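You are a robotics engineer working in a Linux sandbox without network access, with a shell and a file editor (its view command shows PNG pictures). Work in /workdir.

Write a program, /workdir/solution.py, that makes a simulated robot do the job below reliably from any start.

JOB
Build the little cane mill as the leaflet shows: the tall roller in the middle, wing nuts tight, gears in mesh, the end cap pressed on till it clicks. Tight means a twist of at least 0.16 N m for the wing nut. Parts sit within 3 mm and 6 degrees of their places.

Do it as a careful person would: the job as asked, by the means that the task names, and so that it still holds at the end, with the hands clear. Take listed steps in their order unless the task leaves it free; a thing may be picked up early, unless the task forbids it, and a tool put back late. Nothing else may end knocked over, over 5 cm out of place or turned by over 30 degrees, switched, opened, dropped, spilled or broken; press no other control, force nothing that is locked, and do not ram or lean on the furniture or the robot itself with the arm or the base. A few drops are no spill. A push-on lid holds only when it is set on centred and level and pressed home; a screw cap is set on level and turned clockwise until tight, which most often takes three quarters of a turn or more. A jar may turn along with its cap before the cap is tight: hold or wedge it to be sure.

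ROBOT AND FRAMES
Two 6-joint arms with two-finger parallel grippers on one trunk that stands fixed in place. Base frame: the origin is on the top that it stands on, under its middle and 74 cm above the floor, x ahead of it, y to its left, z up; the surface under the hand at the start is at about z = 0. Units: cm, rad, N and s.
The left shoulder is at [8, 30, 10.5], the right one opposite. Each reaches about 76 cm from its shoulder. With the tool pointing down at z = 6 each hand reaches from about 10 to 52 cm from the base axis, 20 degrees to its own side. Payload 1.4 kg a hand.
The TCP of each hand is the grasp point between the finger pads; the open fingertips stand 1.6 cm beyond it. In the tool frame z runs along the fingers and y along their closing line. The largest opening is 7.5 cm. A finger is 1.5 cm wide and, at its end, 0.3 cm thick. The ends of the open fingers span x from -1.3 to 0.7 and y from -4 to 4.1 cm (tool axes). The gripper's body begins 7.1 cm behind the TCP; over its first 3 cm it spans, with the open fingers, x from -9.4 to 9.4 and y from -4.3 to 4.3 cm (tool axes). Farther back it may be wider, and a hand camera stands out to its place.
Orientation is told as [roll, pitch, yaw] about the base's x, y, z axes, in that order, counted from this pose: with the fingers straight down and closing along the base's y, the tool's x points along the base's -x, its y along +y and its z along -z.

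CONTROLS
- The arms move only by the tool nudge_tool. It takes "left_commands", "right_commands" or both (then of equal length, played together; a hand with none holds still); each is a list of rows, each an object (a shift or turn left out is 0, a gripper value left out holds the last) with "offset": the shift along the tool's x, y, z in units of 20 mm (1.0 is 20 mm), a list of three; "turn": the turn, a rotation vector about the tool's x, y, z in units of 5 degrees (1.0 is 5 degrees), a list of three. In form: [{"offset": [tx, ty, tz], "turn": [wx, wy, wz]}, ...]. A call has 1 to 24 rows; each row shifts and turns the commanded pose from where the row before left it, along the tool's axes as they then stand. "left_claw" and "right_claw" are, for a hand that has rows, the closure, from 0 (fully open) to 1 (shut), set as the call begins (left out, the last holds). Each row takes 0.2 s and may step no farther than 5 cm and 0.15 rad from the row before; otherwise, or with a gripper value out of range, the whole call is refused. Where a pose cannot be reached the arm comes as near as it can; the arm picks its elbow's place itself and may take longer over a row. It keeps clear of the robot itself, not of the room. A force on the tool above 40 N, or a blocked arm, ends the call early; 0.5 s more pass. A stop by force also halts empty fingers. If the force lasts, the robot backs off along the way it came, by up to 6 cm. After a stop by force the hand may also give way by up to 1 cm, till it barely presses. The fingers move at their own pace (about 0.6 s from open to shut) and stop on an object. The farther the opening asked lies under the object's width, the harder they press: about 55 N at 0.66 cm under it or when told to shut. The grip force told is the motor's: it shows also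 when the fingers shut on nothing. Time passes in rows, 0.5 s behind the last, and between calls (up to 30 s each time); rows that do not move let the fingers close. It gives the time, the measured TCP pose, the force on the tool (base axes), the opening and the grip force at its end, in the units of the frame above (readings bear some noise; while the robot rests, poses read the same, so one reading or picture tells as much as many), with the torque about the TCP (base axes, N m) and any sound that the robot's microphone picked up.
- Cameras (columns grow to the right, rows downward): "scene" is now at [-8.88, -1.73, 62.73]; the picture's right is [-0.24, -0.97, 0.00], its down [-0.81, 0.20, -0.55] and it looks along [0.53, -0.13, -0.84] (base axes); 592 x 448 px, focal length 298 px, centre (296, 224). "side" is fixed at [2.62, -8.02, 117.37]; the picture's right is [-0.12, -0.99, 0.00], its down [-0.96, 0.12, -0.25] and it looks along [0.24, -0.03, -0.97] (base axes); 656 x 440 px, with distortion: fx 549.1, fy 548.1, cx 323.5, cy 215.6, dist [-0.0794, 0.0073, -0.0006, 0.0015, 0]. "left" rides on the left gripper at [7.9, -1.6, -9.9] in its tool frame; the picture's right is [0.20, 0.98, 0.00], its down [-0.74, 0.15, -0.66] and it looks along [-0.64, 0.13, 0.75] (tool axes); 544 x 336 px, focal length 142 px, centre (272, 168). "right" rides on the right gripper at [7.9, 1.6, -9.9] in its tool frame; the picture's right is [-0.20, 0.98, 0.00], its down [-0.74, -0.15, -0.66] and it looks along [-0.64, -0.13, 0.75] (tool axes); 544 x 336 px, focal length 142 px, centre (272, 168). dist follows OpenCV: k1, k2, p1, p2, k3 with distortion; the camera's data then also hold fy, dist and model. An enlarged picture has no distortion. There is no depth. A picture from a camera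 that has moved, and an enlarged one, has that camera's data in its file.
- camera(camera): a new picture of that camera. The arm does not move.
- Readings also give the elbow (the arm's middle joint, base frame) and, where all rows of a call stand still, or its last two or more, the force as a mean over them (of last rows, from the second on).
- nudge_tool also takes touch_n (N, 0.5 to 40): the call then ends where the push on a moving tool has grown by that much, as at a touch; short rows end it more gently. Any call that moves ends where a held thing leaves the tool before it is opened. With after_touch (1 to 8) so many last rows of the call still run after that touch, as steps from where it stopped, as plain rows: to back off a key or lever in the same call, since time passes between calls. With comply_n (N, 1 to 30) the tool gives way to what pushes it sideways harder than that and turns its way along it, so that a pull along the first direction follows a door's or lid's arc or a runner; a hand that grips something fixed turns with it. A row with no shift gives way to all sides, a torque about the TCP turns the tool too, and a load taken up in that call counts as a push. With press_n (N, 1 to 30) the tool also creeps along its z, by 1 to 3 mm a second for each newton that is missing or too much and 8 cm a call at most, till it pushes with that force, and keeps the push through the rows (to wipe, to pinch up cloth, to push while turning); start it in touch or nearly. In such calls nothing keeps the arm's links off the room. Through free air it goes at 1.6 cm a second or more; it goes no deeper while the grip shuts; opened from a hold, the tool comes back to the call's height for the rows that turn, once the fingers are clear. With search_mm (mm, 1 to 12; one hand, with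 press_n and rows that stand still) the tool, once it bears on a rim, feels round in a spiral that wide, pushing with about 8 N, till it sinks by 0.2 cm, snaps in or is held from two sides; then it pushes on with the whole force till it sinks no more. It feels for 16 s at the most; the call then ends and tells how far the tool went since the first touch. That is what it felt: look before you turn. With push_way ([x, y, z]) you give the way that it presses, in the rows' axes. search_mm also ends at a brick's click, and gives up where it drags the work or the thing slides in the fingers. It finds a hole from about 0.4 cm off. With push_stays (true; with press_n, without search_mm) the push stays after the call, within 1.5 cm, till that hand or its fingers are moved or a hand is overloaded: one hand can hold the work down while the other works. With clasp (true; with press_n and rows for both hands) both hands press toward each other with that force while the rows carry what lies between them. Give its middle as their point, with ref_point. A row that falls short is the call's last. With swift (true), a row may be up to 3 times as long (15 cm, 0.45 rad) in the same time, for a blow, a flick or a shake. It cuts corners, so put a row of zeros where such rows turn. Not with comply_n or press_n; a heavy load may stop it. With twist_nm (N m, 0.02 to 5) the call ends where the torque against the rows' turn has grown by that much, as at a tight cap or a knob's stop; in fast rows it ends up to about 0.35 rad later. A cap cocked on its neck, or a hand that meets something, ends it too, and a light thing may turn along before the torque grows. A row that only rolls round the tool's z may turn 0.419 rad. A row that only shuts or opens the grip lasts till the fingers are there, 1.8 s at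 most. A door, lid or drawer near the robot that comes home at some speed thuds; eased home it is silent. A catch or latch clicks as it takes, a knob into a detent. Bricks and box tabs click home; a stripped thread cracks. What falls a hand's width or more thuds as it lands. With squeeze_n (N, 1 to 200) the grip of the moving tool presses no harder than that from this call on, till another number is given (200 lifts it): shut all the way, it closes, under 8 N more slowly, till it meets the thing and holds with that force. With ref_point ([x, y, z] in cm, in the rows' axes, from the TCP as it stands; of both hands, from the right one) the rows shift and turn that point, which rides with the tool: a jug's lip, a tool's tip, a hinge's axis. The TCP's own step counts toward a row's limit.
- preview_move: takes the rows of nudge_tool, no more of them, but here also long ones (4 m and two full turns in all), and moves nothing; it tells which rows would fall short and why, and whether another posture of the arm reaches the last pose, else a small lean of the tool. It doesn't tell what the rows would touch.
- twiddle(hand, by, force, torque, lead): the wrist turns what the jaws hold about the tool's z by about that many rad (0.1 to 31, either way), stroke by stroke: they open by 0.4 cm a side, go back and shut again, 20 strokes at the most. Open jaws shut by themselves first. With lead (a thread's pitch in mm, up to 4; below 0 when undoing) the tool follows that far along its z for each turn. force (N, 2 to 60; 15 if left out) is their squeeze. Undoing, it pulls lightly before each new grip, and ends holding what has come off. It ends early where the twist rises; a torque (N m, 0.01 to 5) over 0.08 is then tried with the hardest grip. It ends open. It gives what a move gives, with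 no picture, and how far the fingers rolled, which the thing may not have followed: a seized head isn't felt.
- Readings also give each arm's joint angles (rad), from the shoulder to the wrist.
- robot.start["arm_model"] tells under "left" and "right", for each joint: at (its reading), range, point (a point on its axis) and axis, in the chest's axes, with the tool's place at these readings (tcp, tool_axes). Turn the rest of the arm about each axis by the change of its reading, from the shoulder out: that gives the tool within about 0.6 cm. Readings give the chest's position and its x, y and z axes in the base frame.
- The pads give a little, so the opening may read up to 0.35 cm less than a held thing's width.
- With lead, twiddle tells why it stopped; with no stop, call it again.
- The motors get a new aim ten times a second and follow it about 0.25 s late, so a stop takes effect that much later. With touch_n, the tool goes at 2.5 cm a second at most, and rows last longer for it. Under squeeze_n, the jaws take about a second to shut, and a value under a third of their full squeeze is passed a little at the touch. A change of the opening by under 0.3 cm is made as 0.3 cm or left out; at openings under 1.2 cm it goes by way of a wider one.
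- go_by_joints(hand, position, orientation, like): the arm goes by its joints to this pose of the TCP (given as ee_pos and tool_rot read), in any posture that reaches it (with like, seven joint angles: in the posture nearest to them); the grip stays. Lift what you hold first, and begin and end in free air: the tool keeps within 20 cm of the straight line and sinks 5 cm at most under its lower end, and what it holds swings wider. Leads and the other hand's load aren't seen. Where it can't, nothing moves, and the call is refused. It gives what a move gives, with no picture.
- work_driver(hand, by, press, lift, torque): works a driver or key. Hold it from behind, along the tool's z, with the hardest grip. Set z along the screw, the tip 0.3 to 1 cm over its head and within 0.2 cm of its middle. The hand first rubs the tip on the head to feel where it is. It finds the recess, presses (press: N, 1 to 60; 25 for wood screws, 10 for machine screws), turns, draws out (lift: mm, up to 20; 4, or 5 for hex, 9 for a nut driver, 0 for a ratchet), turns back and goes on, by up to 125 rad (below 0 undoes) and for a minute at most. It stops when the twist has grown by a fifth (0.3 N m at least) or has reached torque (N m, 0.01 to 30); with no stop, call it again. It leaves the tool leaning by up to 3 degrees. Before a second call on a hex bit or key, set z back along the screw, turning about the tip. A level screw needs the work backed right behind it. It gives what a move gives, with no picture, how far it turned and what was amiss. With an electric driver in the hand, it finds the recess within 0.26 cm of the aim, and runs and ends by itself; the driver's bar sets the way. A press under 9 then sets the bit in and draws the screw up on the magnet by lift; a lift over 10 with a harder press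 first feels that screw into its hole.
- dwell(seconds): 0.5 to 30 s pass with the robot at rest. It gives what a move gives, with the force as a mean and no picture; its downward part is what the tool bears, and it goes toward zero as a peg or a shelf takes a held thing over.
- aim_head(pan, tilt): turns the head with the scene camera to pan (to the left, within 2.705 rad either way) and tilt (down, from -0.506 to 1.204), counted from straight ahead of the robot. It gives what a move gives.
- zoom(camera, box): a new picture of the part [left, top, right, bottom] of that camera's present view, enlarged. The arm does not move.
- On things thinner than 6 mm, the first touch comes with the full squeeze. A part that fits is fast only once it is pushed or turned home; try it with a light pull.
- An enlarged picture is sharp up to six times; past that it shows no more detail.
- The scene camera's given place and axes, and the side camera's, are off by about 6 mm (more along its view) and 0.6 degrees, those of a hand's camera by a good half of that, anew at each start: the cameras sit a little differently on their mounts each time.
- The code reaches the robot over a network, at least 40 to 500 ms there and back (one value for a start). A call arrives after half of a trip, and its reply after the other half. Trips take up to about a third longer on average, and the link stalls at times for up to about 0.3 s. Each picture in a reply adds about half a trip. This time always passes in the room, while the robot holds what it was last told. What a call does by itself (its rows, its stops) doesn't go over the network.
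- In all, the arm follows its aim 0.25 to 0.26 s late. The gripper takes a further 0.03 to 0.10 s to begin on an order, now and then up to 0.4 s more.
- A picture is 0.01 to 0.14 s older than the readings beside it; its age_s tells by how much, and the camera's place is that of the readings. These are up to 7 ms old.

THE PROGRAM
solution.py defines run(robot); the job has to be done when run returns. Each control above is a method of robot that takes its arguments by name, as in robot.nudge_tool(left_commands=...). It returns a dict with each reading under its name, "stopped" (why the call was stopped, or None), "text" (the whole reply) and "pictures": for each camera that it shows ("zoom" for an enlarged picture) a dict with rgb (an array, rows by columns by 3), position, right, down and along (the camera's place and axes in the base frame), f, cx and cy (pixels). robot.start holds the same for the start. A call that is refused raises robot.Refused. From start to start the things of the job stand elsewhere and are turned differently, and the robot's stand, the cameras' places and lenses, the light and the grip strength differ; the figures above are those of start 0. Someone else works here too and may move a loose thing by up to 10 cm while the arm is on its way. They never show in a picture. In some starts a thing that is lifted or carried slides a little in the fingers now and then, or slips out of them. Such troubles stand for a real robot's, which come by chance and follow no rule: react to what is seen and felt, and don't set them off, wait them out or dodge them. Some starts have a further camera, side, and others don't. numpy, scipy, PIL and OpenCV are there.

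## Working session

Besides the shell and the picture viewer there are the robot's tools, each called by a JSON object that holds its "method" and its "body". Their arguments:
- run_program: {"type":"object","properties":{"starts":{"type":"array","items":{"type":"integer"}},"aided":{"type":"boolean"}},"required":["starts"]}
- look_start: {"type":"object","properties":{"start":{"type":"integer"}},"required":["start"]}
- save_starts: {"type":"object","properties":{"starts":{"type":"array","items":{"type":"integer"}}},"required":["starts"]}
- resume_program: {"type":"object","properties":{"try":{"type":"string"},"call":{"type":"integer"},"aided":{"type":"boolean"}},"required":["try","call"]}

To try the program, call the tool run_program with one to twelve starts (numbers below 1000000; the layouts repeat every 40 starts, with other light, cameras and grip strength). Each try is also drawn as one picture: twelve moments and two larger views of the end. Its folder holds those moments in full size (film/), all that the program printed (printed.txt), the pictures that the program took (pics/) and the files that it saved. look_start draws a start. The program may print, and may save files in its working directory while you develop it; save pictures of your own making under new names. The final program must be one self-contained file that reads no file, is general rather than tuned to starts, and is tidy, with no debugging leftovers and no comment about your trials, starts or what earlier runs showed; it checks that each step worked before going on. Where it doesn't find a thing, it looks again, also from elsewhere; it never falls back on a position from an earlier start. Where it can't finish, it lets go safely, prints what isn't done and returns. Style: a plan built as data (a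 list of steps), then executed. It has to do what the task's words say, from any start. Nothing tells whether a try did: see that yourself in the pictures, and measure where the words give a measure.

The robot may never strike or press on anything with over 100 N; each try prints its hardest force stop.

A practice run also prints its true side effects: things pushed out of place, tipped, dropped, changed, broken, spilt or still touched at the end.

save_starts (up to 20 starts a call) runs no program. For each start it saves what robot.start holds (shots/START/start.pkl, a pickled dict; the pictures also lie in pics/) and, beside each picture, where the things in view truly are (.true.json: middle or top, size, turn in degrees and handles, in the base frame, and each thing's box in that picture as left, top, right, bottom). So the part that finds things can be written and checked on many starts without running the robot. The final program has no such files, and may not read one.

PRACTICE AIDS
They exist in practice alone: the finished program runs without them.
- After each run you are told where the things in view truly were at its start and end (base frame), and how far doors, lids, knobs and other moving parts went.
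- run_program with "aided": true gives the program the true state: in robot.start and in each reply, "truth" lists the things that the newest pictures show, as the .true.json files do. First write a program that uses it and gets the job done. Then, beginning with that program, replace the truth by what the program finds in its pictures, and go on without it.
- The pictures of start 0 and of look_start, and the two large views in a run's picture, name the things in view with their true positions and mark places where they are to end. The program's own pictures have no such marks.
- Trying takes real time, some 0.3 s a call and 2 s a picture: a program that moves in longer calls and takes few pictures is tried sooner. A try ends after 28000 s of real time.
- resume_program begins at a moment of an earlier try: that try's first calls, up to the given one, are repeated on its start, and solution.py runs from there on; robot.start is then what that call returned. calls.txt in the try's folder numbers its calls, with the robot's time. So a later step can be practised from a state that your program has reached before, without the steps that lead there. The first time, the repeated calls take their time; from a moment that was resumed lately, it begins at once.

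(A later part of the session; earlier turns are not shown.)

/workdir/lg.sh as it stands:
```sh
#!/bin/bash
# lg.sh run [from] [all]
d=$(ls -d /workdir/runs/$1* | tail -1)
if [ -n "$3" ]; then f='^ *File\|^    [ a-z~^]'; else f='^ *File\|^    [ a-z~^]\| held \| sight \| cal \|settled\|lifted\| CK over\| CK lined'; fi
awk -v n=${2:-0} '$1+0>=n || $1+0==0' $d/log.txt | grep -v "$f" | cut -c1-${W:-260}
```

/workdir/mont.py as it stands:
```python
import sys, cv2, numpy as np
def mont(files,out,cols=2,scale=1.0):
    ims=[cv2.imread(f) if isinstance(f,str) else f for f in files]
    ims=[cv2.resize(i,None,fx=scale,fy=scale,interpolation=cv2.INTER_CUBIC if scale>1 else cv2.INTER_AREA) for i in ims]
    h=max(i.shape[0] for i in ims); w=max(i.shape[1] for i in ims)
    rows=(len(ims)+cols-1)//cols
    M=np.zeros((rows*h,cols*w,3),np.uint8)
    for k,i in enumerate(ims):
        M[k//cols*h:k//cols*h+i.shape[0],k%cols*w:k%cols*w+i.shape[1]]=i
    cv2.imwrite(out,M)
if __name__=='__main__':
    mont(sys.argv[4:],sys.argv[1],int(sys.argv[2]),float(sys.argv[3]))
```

{"method": "resume_program", "body": {"try": "023_start20", "call": 438, "aided": true}}

```text
start 20: the program ran to its end; ended at 544 s after 35 calls; force stops 0; side effects: mill nut1 is still touched; picture: runs/024_start20/film.png
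truly, at the start (base frame, cm): bronze bush middle [32.7, 28.1, 2.4], turned -125.0 degrees; side roller middle [49.1, 31.4, 7.1], turned -27.0 degrees; iron gear middle [46.1, -37.2, 2.4], turned -40.0 degrees; bronze bush middle [22.7, 15.7, 2.4], turned 103.0 degrees; king roller middle [46.5, 8.0, 8.9], turned -90.0 degrees; iron gear middle [49.1, -50.8, 2.4], turned 175.0 degrees; bronze bush middle [22.8, 24.3, 2.4], turned -6.0 degrees; side roller middle [46.5, 17.0, 7.2], turned -90.0 degrees; iron gear middle [33.9, -55.4, 2.4], turned -62.0 degrees; spacer tube middle [27.0, 16.0, 5.0], turned -90.0 degrees; spacer tube middle [27.0, 8.0, 5.0], turned -90.0 degrees; bridge plate middle [47.5, -12.0, 2.5], turned -90.0 degrees; mill crank middle [32.9, -37.8, 4.7], turned 100.0 degrees; wing nut middle [17.1, -27.1, 1.1], turned -118.0 degrees; wing nut middle [25.2, -57.4, 1.1], turned 36.0 degrees; end cap middle [17.3, -47.3, 0.8], turned 128.0 degrees
truly, at the end (base frame, cm): side roller middle [32.4, -17.0, 8.5], turned -57.0 degrees; iron gear middle [46.1, -37.2, 2.4], turned -40.0 degrees; king roller middle [32.5, -12.0, 10.2], turned -120.0 degrees; iron gear middle [49.1, -50.8, 2.4], turned 175.0 degrees; side roller middle [32.6, -7.0, 8.5], turned -120.0 degrees; iron gear middle [33.9, -55.4, 2.4], turned -62.0 degrees; spacer tube middle [32.4, -1.2, 7.6], turned -120.0 degrees; spacer tube middle [32.6, -22.8, 7.6], turned -132.0 degrees; bridge plate middle [32.5, -11.9, 11.8], turned -90.0 degrees; mill crank middle [32.9, -37.8, 4.7], turned 100.0 degrees; wing nut middle [17.1, -27.1, 1.1], turned -118.0 degrees; wing nut middle [32.5, -22.8, 14.1], turned -105.0 degrees; end cap middle [17.3, -47.3, 0.8], turned 128.0 degrees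; mill foot middle [31.3, -12.0, 7.7], turned -90.0 degrees; mill board middle [36.5, -12.0, 1.7], turned -90.0 degrees; mill leaflet middle [64.0, -12.0, 13.3], turned -90.0 degrees
```

```bash
cd /workdir && W=300 ./lg.sh 024 0 all; python mont.py tmp/a.png 2 1.3 runs/024_start20/dbg/*_s.jpg
```

```text
 438   14 route right wing nut right 2.5 [ -7.32 -45.37  -0.18] w 0.3 lean 19 [1.11 0.   2.49]
 444   31 sight wing nut [0.55 0.   0.  ] [388, 0, 0] part [-0.05 -0.01  0.  ] tool [ 0.08  0.16 -0.02]
 447   34 at grip None [-0.05  0.05 -0.  ] open 2.19/2.20 [0.0, 1.2, 0.7]
 448   37 gripped 0.29 of 0.35 52.1 [0.5, 0.6, 0.9]
 449   42 lifted [0.5, -0.5, -2.6] 0.29 [0.11 0.04 2.97] [ 0.21  0.33  0.13 -0.23  0.04  0.23]
 452   44 held wing nut [0.57 0.   0.  ] [286, 0, 0] all 0.57 grip [ 0.05 -0.03  0.07] 1.6 tool [-0. -0. -0.] 0.0 sd [0.25 0.25 0.25]
 458   61 held wing nut [0.56 0.52 0.62 0.  ] [289, 145, 264, 0] all 0.55 grip [ 0.01  0.01 -0.03] 0.8 tool [ 0.04 -0.16  0.1 ] 0.3 sd [0.01 0.01 0.01]
 458   61   off [-0.15 -0.08  1.13] [-0.9   1.09 -0.58]
 461   66   settled [-0.06 -0.01 -0.02]
 465   69 held wing nut [0.56 0.51 0.61 0.  ] [289, 145, 271, 0] all 0.55 grip [ 0.01 -0.01 -0.  ] 0.6 tool [-0.05  0.15  0.02] 0.2 sd [0.01 0.01 0.01]
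 465   70   off [0.07 0.06 0.3 ] [-0.55 -0.02  1.08]
 465   70 CK nut
 468   73    down 0 [0.02 0.03 1.64] [-0.07  0.07  0.  ] [0.0, 0.2, 0.6] 
 469   77    down 0 [-0.06  0.03  1.14] [ 0.05 -0.22 -0.05] [3.0, 0.4, 2.6] 
 470   83    down 0 [0.01 0.04 0.67] [ 0.33 -0.97 -0.16] [-1.3, -1.0, 17.1] 
 471   86    down 3 [-0.01 -0.01  0.74] [ 0.32 -0.38 -0.34] [-3.3, -1.1, 6.2] 
 471   86 0.7374655036934641
 471   86 CK nut2
 473   88 [{'name': 'side roller', 'centre': [32.4, -17.0, 8.5], 'size': [4.7, 4.7, 11.8], 'yaw': -57.0, 'tilt': 0, 'foot_top_z': [2.6, 14.4]}, {'name': 'iron gear', 'centre': [46.1, -37.2, 2.4], 'size': [5.7, 5.7, 2.4], 'yaw': -40.0, 'tilt': 0, 'foot_top_z': [1.2, 3.6]}, {'name': 'king roller', 'ce
 473   88 END
```

View /workdir/tmp/a.png

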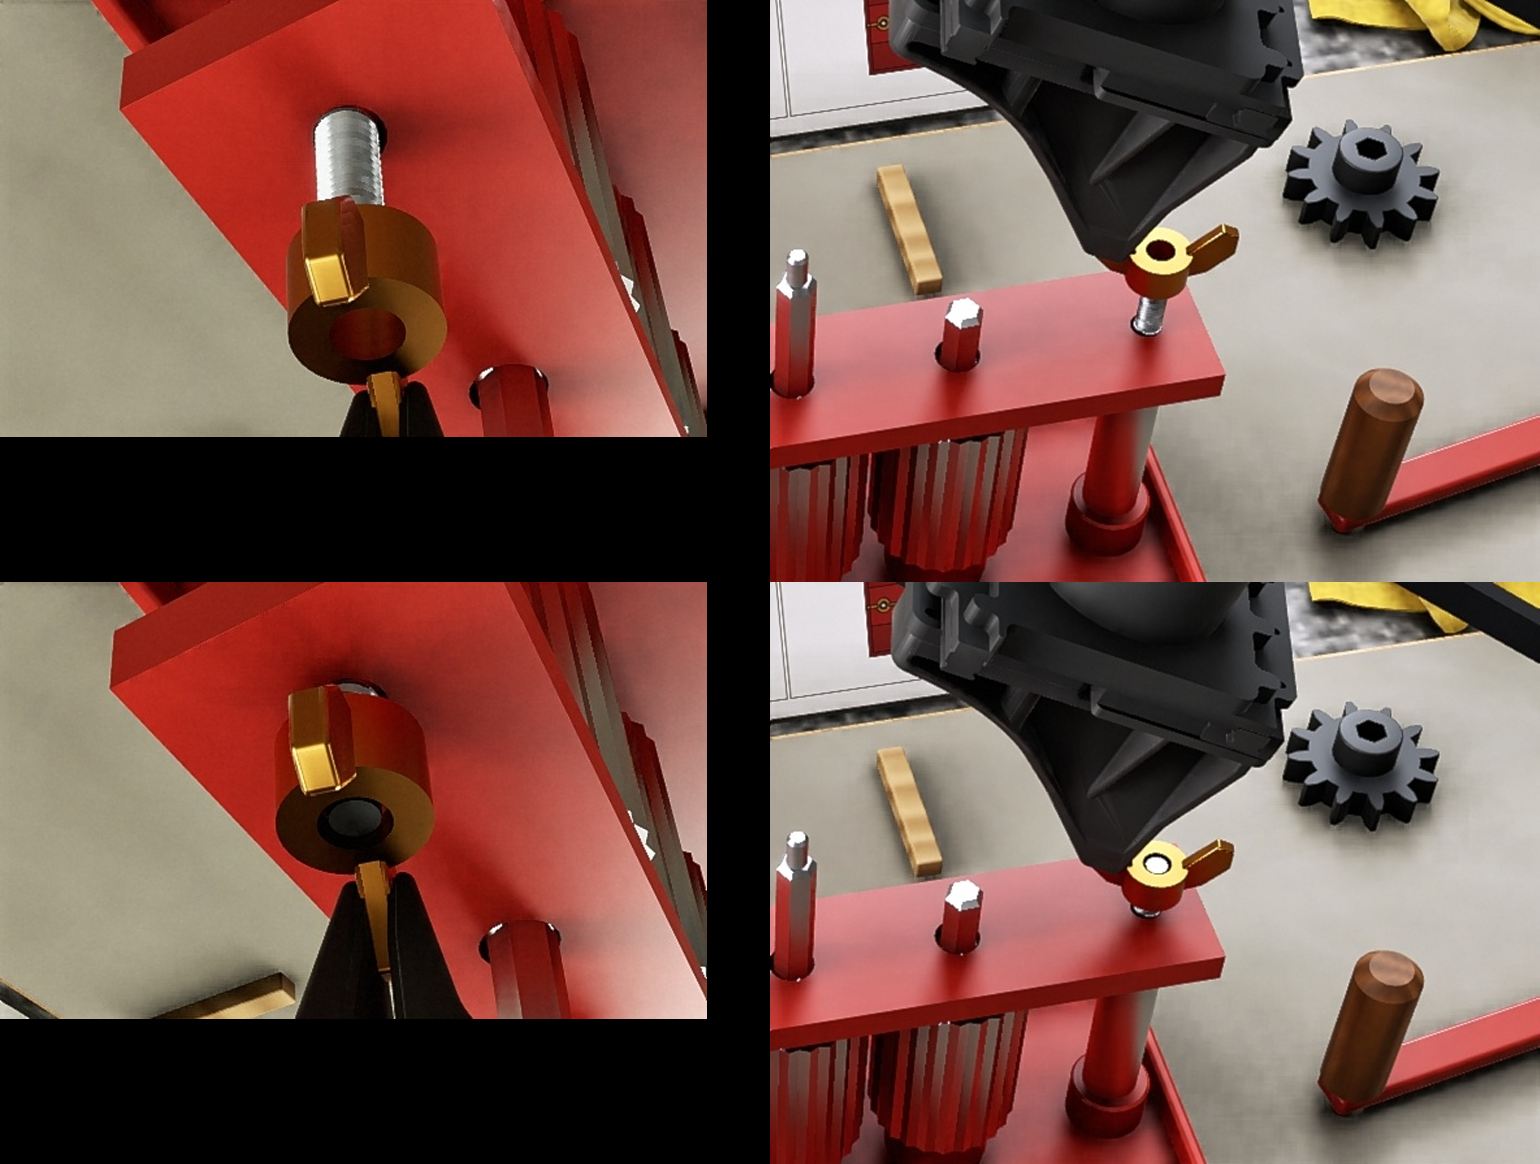

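```bash
cd /workdir && ls && wc -l src/*.py harness.py
```

```text
build.py
dev.py
exp
fake.py
harness.py
lg.sh
lib.py
mont.py
pics
runs
shots
solution.py
src
start0
tmp
truth.py
   175 src/a_geo.py
   156 src/b_shape.py
   250 src/c_fit.py
   273 src/d_kit.py
   258 src/e_arm.py
   147 src/f_world.py
   324 src/g_eyes.py
   176 src/h_plan.py
    49 src/i_steps.py
   244 src/j_hands.py
    82 src/k_build.py
    60 harness.py
  2194 total
```

```bash
cd /workdir && cat src/a_geo.py src/b_shape.py src/c_fit.py
```

```text
import itertools
import math
from dataclasses import dataclass
from functools import lru_cache

import cv2
import numpy as np
from scipy import ndimage, optimize, spatial
from scipy.spatial.transform import Rotation

# ---------------------------------------------------------------- rigid motions (cm, rad)

X, Y, Z = np.eye(3)
DEG = math.pi / 180
TOOL_DOWN = np.diag([-1.0, 1.0, -1.0])


def unit(v):
    v = np.asarray(v, float)
    return v / max(np.linalg.norm(v), 1e-12)


def cross(a, b):
    a, b = np.asarray(a, float), np.asarray(b, float)
    return a[..., [1, 2, 0]] * b[..., [2, 0, 1]] - a[..., [2, 0, 1]] * b[..., [1, 2, 0]]


def rot(v):
    """Rotation matrix of a rotation vector."""
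    return cv2.Rodrigues(np.asarray(v, float).reshape(3, 1))[0]


def rotvec(R):
    return Rotation.from_matrix(R[:3, :3]).as_rotvec()


def pose(p=(0, 0, 0), R=None):
    T = np.eye(4)
    T[:3, 3] = p
    if R is not None:
        T[:3, :3] = R
    return T


def spin(angle):
    return pose(R=rot(Z * angle))


def inv(T):
    return pose(-T[:3, :3].T @ T[:3, 3], T[:3, :3].T)


def apply(T, pts):
    return np.asarray(pts, float) @ T[:3, :3].T + T[:3, 3]


def shifted(T, d):
    return pose(T[:3, 3] + d, T[:3, :3])


def turned(T, v, about):
    """T turned by the rotation vector v round the point `about`."""
    R = rot(v)
    return pose(about + R @ (T[:3, 3] - about), R @ T[:3, :3])


def blend(A, B, s):
    R = A[:3, :3] @ rot(s * rotvec(A[:3, :3].T @ B[:3, :3]))
    return pose(A[:3, 3] + s * (B[:3, 3] - A[:3, 3]), R)


def gap(A, B):
    """Distance and angle between two poses."""
    return np.linalg.norm(A[:3, 3] - B[:3, 3]), np.linalg.norm(rotvec(A[:3, :3].T @ B[:3, :3]))


def swing(a, b):
    """The shortest rotation vector that takes direction a to b."""
    axis = cross(a, b)
    if np.linalg.norm(axis) < 1e-9 and np.dot(a, b) < 0:
        return math.pi * unit(cross(a, X if abs(a[0]) < 0.9 else Y))
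    return unit(axis) * math.atan2(np.linalg.norm(axis), np.dot(a, b))


def angle_between(a, b):
    return math.atan2(np.linalg.norm(cross(a, b)), np.dot(a, b))


def wrap(angle, period=2 * math.pi):
    return (angle + period / 2) % period - period / 2


def heading(v):
    return math.atan2(v[1], v[0])


def frame(p, z, y):
    """Pose at p with the given z axis, its y axis as near to y as can be."""
    z = unit(z)
    x = unit(cross(y, z))
    return pose(p, np.column_stack([x, cross(z, x), z]))


# ---------------------------------------------------------------- the arms' kinematics

ARM_BASE = {"left": np.array([6.0, 30.0, 10.5]), "right": np.array([6.0, -30.0, 10.5])}
SHOULDER_OUT, UPPER_ARM, FOREARM, FOREARM_BEND = 2.0, 26.4, 25.224, 0.2402
WRIST_LINK, HAND_LENGTH, HAND_OFFSET = 7.4, 16.63, 4.4
JOINT_LOW = np.array([-2.58, -1.53, 0.035, -1.535, -1.535, -2.059])
JOINT_HIGH = np.array([2.58, 2.05, 3.05, 1.535, 1.535, 2.059])


def _turns(axis, a):
    R = np.zeros(np.shape(a) + (3, 3))
    i, j = (axis + 1) % 3, (axis + 2) % 3
    R[..., axis, axis] = 1
    R[..., i, i] = R[..., j, j] = np.cos(a)
    R[..., j, i] = np.sin(a)
    R[..., i, j] = -np.sin(a)
    return R


def chain(side, q):
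    """Joint points (..., 6, 3), joint axes (..., 6, 3) and the tool pose (..., 4, 4)."""
    q = np.asarray(q, float)
    R1 = _turns(2, q[..., 0])
    out, across = R1[..., 0], R1[..., 1]
    up = np.broadcast_to(Z, out.shape)

    def along(angle):
        return out * np.sin(angle)[..., None] + up * np.cos(angle)[..., None]

    pitch = q[..., 1] + q[..., 2] + q[..., 3]
    base = np.broadcast_to(ARM_BASE[side], out.shape)
    shoulder = base + SHOULDER_OUT * out
    elbow = shoulder + UPPER_ARM * along(q[..., 1])
    bend = elbow + FOREARM * along(q[..., 1] + q[..., 2] - FOREARM_BEND)
    wrist = bend + WRIST_LINK * along(pitch)
    R4 = R1 @ _turns(1, pitch)
    R = R4 @ _turns(0, q[..., 4]) @ _turns(2, q[..., 5])
    T = np.zeros(q.shape[:-1] + (4, 4))
    T[..., :3, :3], T[..., 3, 3] = R, 1
    T[..., :3, 3] = wrist + HAND_LENGTH * R[..., 2] + HAND_OFFSET * R[..., 0]
    points = np.stack([base, shoulder, elbow, bend, wrist, wrist], -2)
    axes = np.stack([up, across, across, across, R4[..., 0], R[..., 2]], -2)
    return points, axes, T


def joints_for(side, T):
    """Joint angles (..., 6) for tool poses (..., 4, 4), and how far inside their limits they lie."""
    x, z = T[..., :3, 0], T[..., :3, 2]
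    w = T[..., :3, 3] - HAND_LENGTH * z - HAND_OFFSET * x - ARM_BASE[side]
    q1 = np.arctan2(w[..., 1], w[..., 0])
    c, s = np.cos(q1), np.sin(q1)
    pitch = np.arctan2(z[..., 0] * c + z[..., 1] * s, z[..., 2]) % (2 * math.pi)
    pitch = np.where(pitch > 5.5, pitch - 2 * math.pi, pitch)
    q5 = np.arcsin(np.clip(z[..., 0] * s - z[..., 1] * c, -1, 1))
    r = np.hypot(w[..., 0], w[..., 1]) - SHOULDER_OUT - WRIST_LINK * np.sin(pitch)
    h = w[..., 2] - WRIST_LINK * np.cos(pitch)
    fold = (r * r + h * h - UPPER_ARM ** 2 - FOREARM ** 2) / (2 * UPPER_ARM * FOREARM)
    knee = np.arccos(np.clip(fold, -1, 1))
    q2 = np.arctan2(r, h) - np.arctan2(FOREARM * np.sin(knee), UPPER_ARM + FOREARM * np.cos(knee))
    q3 = knee + FOREARM_BEND
    R5 = _turns(2, q1) @ _turns(1, pitch) @ _turns(0, q5)
    q6 = np.arctan2((R5[..., 1] * x).sum(-1), (R5[..., 0] * x).sum(-1))
    q = np.stack([q1, q2, q3, pitch - q2 - q3, q5, q6], -1)
    room = np.minimum(q - JOINT_LOW, JOINT_HIGH - q).min(-1)
    return q, np.minimum(room, np.where(fold < 1, knee - 0.25, -fold))


def read_pose(reply, side):
    R = Rotation.from_euler("xyz", reply[side + "_tool_rot"]).as_matrix() @ TOOL_DOWN
    return pose(reply[side + "_ee_pos"], R)


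# ---------------------------------------------------------------- shapes: solids and their edges

GREY, COLOURED, OUTLINE = 0, 1, 2
CHANNEL_WEIGHTS = np.array([[1.0, 1.0, 1.0], [0.45, 1.6, 1.6], [0.1, 1.8, 0.6]], np.float32)


def polygon(r, n, first=0.0):
    a = first + np.arange(n) * 2 * math.pi / n
    return np.column_stack([r * np.cos(a), r * np.sin(a)])


class Shape:
    """A union of cylinders and convex blocks, with the edges that a picture shows of it."""

    def __init__(self, step=0.12, paint=GREY):
        self.step, self.paint = step, paint
        self.samples, self.sides, self.rods, self.blocks, self.hulls = [], [], [], [], []

    def _add(self, pts, dirs, paint=None, mouth=(0, 0, 0, 0)):
        tail = np.tile([*mouth, self.paint if paint is None else paint], (len(pts), 1))
        self.samples.append(np.hstack([pts, np.broadcast_to(dirs, pts.shape), tail]))

    def line(self, a, b, paint=None):
        a, b = np.asarray(a, float), np.asarray(b, float)
        n = max(1, round(np.linalg.norm(b - a) / self.step))
        self._add(a + np.outer((np.arange(n) + 0.5) / n, b - a), unit(b - a), paint)

    def loop(self, pts, paint=None):
        for a, b in zip(pts, np.roll(pts, -1, 0)):
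            self.line(a, b, paint)

    def circle(self, r, z, at=(0, 0), mouth=None, step=None):
        """A round edge; with mouth = (radius, z) it lies in a recess and shows only through that."""
        n = max(16, round(2 * math.pi * r / (step or self.step)))
        a = (np.arange(n) + 0.5) * 2 * math.pi / n
        c, s = np.cos(a), np.sin(a)
        pts = np.column_stack([at[0] + r * c, at[1] + r * s, np.full(n, z)])
        self._add(pts, np.column_stack([-s, c, 0 * a]), None, (*at, mouth[1], mouth[0]) if mouth else (0, 0, 0, 0))

    def rod(self, a, b, r, solid=True, sides=True, paint=None):
        a, b = np.asarray(a, float), np.asarray(b, float)
        u, length = unit(b - a), np.linalg.norm(b - a)
        if solid:
            self.rods.append([*a, *u, length, r])
            ring = polygon(r, 16) @ rot(swing(Z, u))[:, :2].T
            self.hulls.append(np.vstack([a + ring, b + ring]))
        if sides:
            n = max(1, round(length / self.step))
            for s in (np.arange(n) + 0.5) / n:
                self.sides.append([*(a + s * (b - a)), *u, r, self.paint if paint is None else paint])

    def drum(self, r, z0, z1, at=(0, 0), rims=(True, True), sides=True, step=None):
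        self.rod((*at, z0), (*at, z1), r, sides=sides)
        for z, drawn in zip((z0, z1), rims):
            if drawn:
                self.circle(r, z, at, step=step)

    def block(self, bottom, top, edges=True):
        """A convex solid between two faces whose corners match."""
        bottom, top = np.asarray(bottom, float), np.asarray(top, float)
        corners = np.vstack([bottom, top])
        planes = np.unique(np.round(spatial.ConvexHull(corners).equations, 4), axis=0)
        self.blocks.append(planes)
        self.hulls.append(corners)
        if edges:
            self.loop(bottom)
            self.loop(top)
            for a, b in zip(bottom, top):
                self.line(a, b)

    def prism(self, outline, z0, z1, edges=True):
        self.block([(*p, z0) for p in outline], [(*p, z1) for p in outline], edges)

    def box(self, x0, x1, y0, y1, z0, z1, edges=True):
        self.prism([(x0, y0), (x1, y0), (x1, y1), (x0, y1)], z0, z1, edges)

    def finish(self):
        self.samples = np.vstack(self.samples) if self.samples else np.zeros((0, 11))
        self.sides, self.rods = np.reshape(self.sides, (-1, 8)), np.reshape(self.rods, (-1, 8))
        most = max([len(b) for b in self.blocks], default=1)
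        self.blocks = np.reshape([np.resize(b, (most, 4)) for b in self.blocks], (-1, most, 4))
        ends = np.vstack(self.hulls + [self.samples[:, :3]])
        self.centre, self.half = (ends.min(0) + ends.max(0)) / 2, (ends.max(0) - ends.min(0)) / 2
        self.radius = np.linalg.norm(self.half)
        return self

    def crossed(self, start, way, grow=-0.03, ahead=1.0):
        """Which of the rays start + t * way, 0 < t < ahead, pass through the solid."""
        hit = np.zeros(len(start), bool)
        if len(self.rods):
            a, u, length, r = self.rods[:, :3], self.rods[:, 3:6], self.rods[:, 6], self.rods[:, 7] + grow
            oz, dz = start @ u.T - (a * u).sum(1), way @ u.T
            dz = np.where(abs(dz) < 1e-9, 1e-9, dz)
            A = np.maximum((way * way).sum(1)[:, None] - dz * dz, 1e-9)
            B = (start * way).sum(1)[:, None] - way @ a.T - oz * dz
            C = (start * start).sum(1)[:, None] - 2 * start @ a.T + (a * a).sum(1) - oz * oz - r * r
            root = np.sqrt(np.maximum(B * B - A * C, 0))
            t0, t1 = (-grow - oz) / dz, (length + grow - oz) / dz
            enter = np.maximum(np.maximum((-B - root) / A, np.minimum(t0, t1)), 0)
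            leave = np.minimum(np.minimum((-B + root) / A, np.maximum(t0, t1)), ahead)
            hit |= (enter < leave).any(1)
        if len(self.blocks):
            normals = self.blocks[..., :3].reshape(-1, 3)
            size = (len(start),) + self.blocks.shape[:2]
            out = (start @ normals.T).reshape(size) + self.blocks[..., 3] - grow
            rate = (way @ normals.T).reshape(size)
            rate = np.where(abs(rate) < 1e-9, 1e-9, rate)
            t = -out / rate
            enter = np.where(rate < 0, t, 0).max(2)
            leave = np.where(rate > 0, t, ahead).min(2)
            hit |= (np.maximum(enter, 0) < np.minimum(leave, ahead)).any(1)
        return hit

    def distance(self, pts):
        """How far points lie from the solid (for blocks, at least how far); negative inside."""
        best = np.full(len(pts), np.inf)
        if len(self.rods):
            a, u, length, r = self.rods[:, :3], self.rods[:, 3:6], self.rods[:, 6], self.rods[:, 7]
            z = pts @ u.T - (a * u).sum(1)
            square = (pts * pts).sum(1)[:, None] - 2 * pts @ a.T + (a * a).sum(1) - z * z
            side, end = np.sqrt(np.maximum(square, 0)) - r, np.maximum(-z, z - length)
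            d = np.hypot(np.maximum(side, 0), np.maximum(end, 0)) + np.minimum(np.maximum(side, end), 0)
            best = d.min(1)
        if len(self.blocks):
            out = (pts @ self.blocks[..., :3].reshape(-1, 3).T).reshape((len(pts),) + self.blocks.shape[:2])
            best = np.minimum(best, (out + self.blocks[..., 3]).max(2).min(1))
        return best

    def edges_from(self, eye, thin=1):
        """Points, directions and paints of the edges that an eye (in the shape's frame) sees."""
        S, rods = self.samples[::thin], self.sides[::thin]
        pts, dirs, paints = S[:, :3], S[:, 3:6], S[:, 10]
        start, seen = pts.copy(), np.ones(len(S), bool)
        deep = S[:, 9] > 0
        if deep.any():
            way = eye - pts[deep]
            t = (S[deep, 8] - pts[deep, 2]) / np.where(abs(way[:, 2]) < 1e-6, 1e-6, way[:, 2])
            start[deep] += t[:, None] * way
            seen[deep] = (t > 0) & (np.linalg.norm(start[deep, :2] - S[deep, 6:8], axis=1) < S[deep, 9])
        if len(rods):
            u, r = rods[:, 3:6], rods[:, 6:7]
            e = eye - rods[:, :3]
            e -= (e * u).sum(1)[:, None] * u
            far = np.maximum(np.linalg.norm(e, axis=1)[:, None], 1e-6)
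            k = np.minimum(r / far, 1)
            near, aside = rods[:, :3] + r * k * e / far, r * np.sqrt(1 - k * k) * cross(u, e / far)
            limbs = np.vstack([near + aside, near - aside])
            pts, start = np.vstack([pts, limbs]), np.vstack([start, limbs])
            dirs, paints = np.vstack([dirs, u, u]), np.hstack([paints, rods[:, 7], rods[:, 7]])
            seen = np.hstack([seen, k[:, 0] < 1, k[:, 0] < 1])
        seen &= ~self.crossed(start, eye - start)
        rim = seen & (paints == OUTLINE)
        seen[rim] = ~self.crossed(pts[rim], pts[rim] - eye)
        return pts[seen], dirs[seen], paints[seen].astype(int)


# ---------------------------------------------------------------- fitting shapes to pictures


class View:
    """A picture with the pose C of its camera, and what may hide things in it: (shape, pose) pairs."""

    def __init__(self, picture, C, camera="", covers=(), grey=None):
        self.rgb = np.ascontiguousarray(picture["rgb"][..., :3])
        self.f, self.centre = picture["f"], np.array([picture["cx"], picture["cy"]]) - 0.5
        self.C, self.camera, self.covers = C, camera, list(covers)
        self.size = np.array(self.rgb.shape[1::-1])
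        self.grey, self._levels = grey, {}

    def level(self, blur):
        """Brightness and two colour differences, smoothed."""
        if blur not in self._levels:
            mix = np.array([[0.33, 0.4, 0.27], [0.6, -0.6, 0.0], [0.25, 0.35, -0.6]], np.float32)
            self._levels[blur] = cv2.GaussianBlur(self.rgb.astype(np.float32) @ mix.T, (0, 0), blur)
        return self._levels[blur]

    def pixels(self, seen):
        """Pixels of points given in the camera's frame."""
        return self.f * seen[..., :2] / np.maximum(seen[..., 2:], 0.5) + self.centre

    def project(self, pts):
        return self.pixels(apply(inv(self.C), pts))

    def scale(self, point):
        """Pixels to the cm at a point."""
        return self.f / max(apply(inv(self.C), point)[2], 1.0)

    def rays(self, uv):
        flat = (np.asarray(uv, float) - self.centre) / self.f
        return np.concatenate([flat, np.ones(flat.shape[:-1] + (1,))], -1) @ self.C[:3, :3].T

    def on_plane(self, uv, z):
        way = self.rays(uv)
        return self.C[:3, 3] + way * ((z - self.C[2, 3]) / way[..., 2])[..., None]

    def inside(self, uv, margin=3):
        return ((uv > margin) & (uv < self.size - 1 - margin)).all(-1)


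def camera_pose(picture):
    R = np.column_stack([picture["right"], picture["down"], picture["along"]])
    left, _, right = np.linalg.svd(R)
    return pose(picture["position"], left @ right)


def covered(pts, eye, covers, grow=0.05):
    """Which world points the (shape, pose) pairs hide from the eye."""
    hidden = np.zeros(len(pts), bool)
    if not len(pts):
        return hidden
    way = eye - pts
    square = (way * way).sum(1)
    for shape, T in covers:
        off = apply(T, shape.centre) - pts
        t = np.clip((off * way).sum(1) / square, 0, 1)
        near = ~hidden & (np.linalg.norm(off - t[:, None] * way, axis=1) < shape.radius + 0.3)
        if near.any():
            lift = pts[near] + way[near] * (0.25 / np.sqrt(square[near]))[:, None]
            hidden[near] = shape.crossed(apply(inv(T), lift), way[near] @ T[:3, :3], grow)
    return hidden


class Unknown:
    """A pose to be found: a first guess, and how far it may shift (cm) and turn (degrees)."""

    def __init__(self, T, shift, turn, axes=None, about=None):
        self.guess, self.T, self.x = T, T, np.zeros(6)
        axes = np.eye(3) if axes is None else axes
        self.about = T[:3, 3] if about is None else np.asarray(about, float)
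        self.spread = np.zeros((6, 6))
        self.spread[:3, :3] = axes * shift
        self.spread[3:, 3:] = axes * np.multiply(turn, DEG)

    def at(self, x):
        d = self.spread @ x
        return shifted(turned(self.guess, d[3:], self.about), d[:3])


class Sighting:
    """A shape in a view. Its pose and the camera's are chains of fixed and unknown poses."""

    def __init__(self, view, shape, links, camera=None, covers=(), most=450, weight=1.0, pitch=2.5):
        self.view, self.shape, self.links = view, shape, links
        self.camera = camera or [view.C]
        self.covers, self.most, self.weight, self.pitch, self.length = list(covers), most, weight, pitch, 0.0

    @staticmethod
    def _product(links):
        T = np.eye(4)
        for link in links:
            T = T @ (link.T if isinstance(link, Unknown) else link)
        return T

    def relative(self):
        return inv(self._product(self.camera)) @ self._product(self.links)

    def trace(self, hide=True):
        """The visible edge points in the camera's frame, their pixels, normals and paints."""
        view, C, T = self.view, self._product(self.camera), self._product(self.links)
        M = inv(C) @ T
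        eye = inv(M)[:3, 3]
        spacing = self.shape.step * view.f / max(np.linalg.norm(eye - self.shape.centre), 5)
        thin = max(1, int(self.pitch / spacing))
        pts, dirs, paints = self.shape.edges_from(eye, thin)
        seen, dirs = apply(M, pts), dirs @ M[:3, :3].T
        uv = view.pixels(seen)
        along = dirs[:, :2] - seen[:, :2] * dirs[:, 2:] / np.maximum(seen[:, 2:], 0.5)
        length = np.linalg.norm(along, axis=1)
        keep = np.flatnonzero((seen[:, 2] > 2) & view.inside(uv) & (length > 0.2))
        if hide:
            keep = keep[~covered(apply(T, pts[keep]), C[:3, 3], self.covers)]
            keep = keep[~covered(apply(view.C, seen[keep]), view.C[:3, 3], view.covers, 0.15)]
        self.length = length[keep].clip(0, 1).sum() * thin * self.shape.step
        if len(keep) > self.most:
            keep = keep[np.linspace(0, len(keep) - 1, self.most).astype(int)]
        along = along[keep] / length[keep, None]
        return seen[keep], uv[keep], np.column_stack([-along[:, 1], along[:, 0]]), paints[keep]


PROFILE = 14


def edge_profiles(view, uv, normals, paints, pitch):
    """How strong an edge of the right direction is at each step along the normals, from 0 to 1."""
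    image = view.level(0.7 if pitch < 1.3 else 1.2 if pitch < 2.6 else 2.4)
    steps = np.arange(-PROFILE - 1, PROFILE + 2) * pitch
    along = np.column_stack([normals[:, 1], -normals[:, 0]]) * max(1.6, pitch)
    at = uv[:, None, None] + along[:, None, None] * np.array([-1, 0, 1])[:, None, None]
    at = (at + normals[:, None, None] * steps[:, None]).reshape(len(uv), -1, 2).astype(np.float32)
    strip = cv2.remap(image, at, None, cv2.INTER_LINEAR, borderMode=cv2.BORDER_REPLICATE)
    strip = strip.reshape(len(uv), 3, -1, 3)
    light = strip[:, 1, 1:-1, 0]
    strip = strip * CHANNEL_WEIGHTS[paints][:, None, None]
    across = np.linalg.norm((strip[:, :, 2:] - strip[:, :, :-2]).mean(1), axis=-1) / (2 * min(pitch, 1.5))
    askew = np.linalg.norm(strip[:, 2, 1:-1] - strip[:, 0, 1:-1], axis=-1) / (2 * max(1.6, pitch))
    clutter = ndimage.uniform_filter1d(askew, 7, axis=1)
    clean = np.maximum(across - 0.7 * askew, 0)
    return across, clean / (clean + 1.5 + 0.02 * light + 1.5 * clutter)


def edge_peaks(across, strength):
    """Sub-step places of the edges along each profile, and their strengths (0 where there is none)."""
    low, mid, high = across[:, :-2], across[:, 1:-1], across[:, 2:]
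    peak = (mid >= low) & (mid > high)
    bend = np.where(peak, low - 2 * mid + high, -1) - 1e-6
    places = np.arange(-PROFILE + 1, PROFILE) + np.where(peak, 0.5 * (low - high) / bend, 0)
    nearby = ndimage.maximum_filter1d(mid, 9, axis=1) + 1e-6
    return places, np.where(peak, strength[:, 1:-1] ** 2 * np.sqrt(mid / nearby), 0)


class Fit:
    """Moves the unknown poses till the shapes' edges lie on those of the pictures."""

    def __init__(self, sightings, unknowns):
        self.sightings, self.unknowns = sightings, unknowns
        self.x = np.concatenate([unknown.x for unknown in unknowns])
        self.cov = np.eye(len(self.x))
        self.rng = np.random.default_rng(0)
        self.support, self.counts = [0.0] * len(sightings), [0] * len(sightings)

    def _set(self, x):
        for i, unknown in enumerate(self.unknowns):
            unknown.x = x[6 * i:6 * i + 6]
            unknown.T = unknown.at(unknown.x)

    def _twists(self):
        """For each sighting, how its shape moves in the camera's frame with each parameter."""
        now = [inv(s.relative()) for s in self.sightings]
        twists = np.zeros((len(now), 6, len(self.x)))
        for k in range(len(self.x)):
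            self._set(self.x + 1e-4 * (np.arange(len(self.x)) == k))
            for i, s in enumerate(self.sightings):
                D = s.relative() @ now[i]
                twists[i, :, k] = D[0, 3], D[1, 3], D[2, 3], D[2, 1], D[0, 2], D[1, 0]
        self._set(self.x)
        return twists * 1e4

    def _measure(self, spread):
        """Edge profiles of all sightings, wide enough for that covariance, and their Jacobians."""
        rows = []
        for i, (s, twist) in enumerate(zip(self.sightings, self._twists())):
            seen, uv, normals, paints = s.trace()
            self.counts[i] = len(uv)
            if not len(uv):
                continue
            push = np.column_stack([normals, -(normals * seen[:, :2]).sum(1) / seen[:, 2]]) * s.view.f / seen[:, 2:]
            J = np.hstack([push, cross(seen, push)]) @ twist
            reach = 2.5 * np.sqrt(((J @ spread) * J).sum(1).mean())
            pitch = float(np.clip(reach / PROFILE, 0.8, 8))
            places, power = edge_peaks(*edge_profiles(s.view, uv, normals, paints, pitch))
            rows.append((J / pitch, places, power, np.full(len(uv), s.weight), np.full(len(uv), i)))
        return [np.concatenate(column) for column in zip(*rows)] if rows else None

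    def _search(self, J, places, power, weight, spread):
        """The best step among random ones, drawn ever closer round the best so far."""
        few = slice(None, None, max(1, len(J) // 500))
        field = np.pad(ndimage.gaussian_filter1d(power[few], 0.9, axis=1) * 2.25, ((0, 0), (1, 1)))
        field = (np.minimum(field, 0.6) * weight[few, None]).astype(np.float32)
        Jf, base = J[few].astype(np.float32), np.arange(len(field))[:, None] * field.shape[1]
        root = np.linalg.cholesky(spread + 1e-9 * np.eye(len(spread)))

        def merit(steps):
            index = np.clip(Jf @ steps.T.astype(np.float32) + PROFILE + 0.5, 0, field.shape[1] - 1).astype(np.int32)
            return field.ravel()[base + index].sum(0) - 0.002 * len(field) * ((self.x + steps) ** 2).sum(1)

        pool = np.vstack([0 * self.x, self.rng.standard_normal((1500, len(self.x))) @ root.T])
        for scale, kept in ((0.5, 40), (0.3, 20), (0.2, 12), (0.1, 6)):
            best = pool[np.argsort(-merit(pool))[:kept]]
            noise = self.rng.standard_normal((kept * (700 // kept), len(self.x))) @ root.T
            pool = np.vstack([best, np.repeat(best, 700 // kept, 0) + scale * noise])
        return pool[np.argmax(merit(pool))]

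    def _settle(self, J, places, power, weight, step, widths):
        for width in widths:
            pull = power * np.exp(-0.5 * ((places - (J @ step)[:, None]) / width) ** 2)
            target = places[np.arange(len(J)), pull.argmax(1)]
            w = weight * pull.max(1) / (pull.max(1) + 0.15) / (2.5 * width) ** 2
            H = J.T @ (J * w[:, None]) + np.eye(len(step))
            step = np.linalg.solve(H, J.T @ (w * target) - self.x)
        self.cov = np.linalg.inv(H)
        return step

    def run(self, scales=(1.0, 0.35, 0.0)):
        """One round for each scale of the search (in units of the first guess's spread; 0: none)."""
        for scale in scales:
            spread = scale ** 2 * np.eye(len(self.x))
            measured = self._measure(spread)
            if measured is None:
                break
            J, places, power, weight, owner = measured
            step = self._search(J, places, power, weight, spread) if scale else 0 * self.x
            step = self._settle(J, places, power, weight, step, (1.6, 1.2, 1.2, 0.9, 0.9, 0.9))
            self.x = self.x + step
            self._set(self.x)
            hits = (np.sqrt(power) * np.exp(-0.5 * ((places - (J @ step)[:, None]) / 1.2) ** 2)).max(1)
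            self.support = [hits[owner == i].mean() if n else 0.0 for i, n in enumerate(self.counts)]
        return self

    @property
    def score(self):
        return float(np.dot(self.support, self.counts) / max(sum(self.counts), 1))

    def doubt(self, unknown):
        """The covariance of an unknown's shift and turn."""
        i = 6 * self.unknowns.index(unknown)
        return unknown.spread @ self.cov[i:i + 6, i:i + 6] @ unknown.spread.T
```

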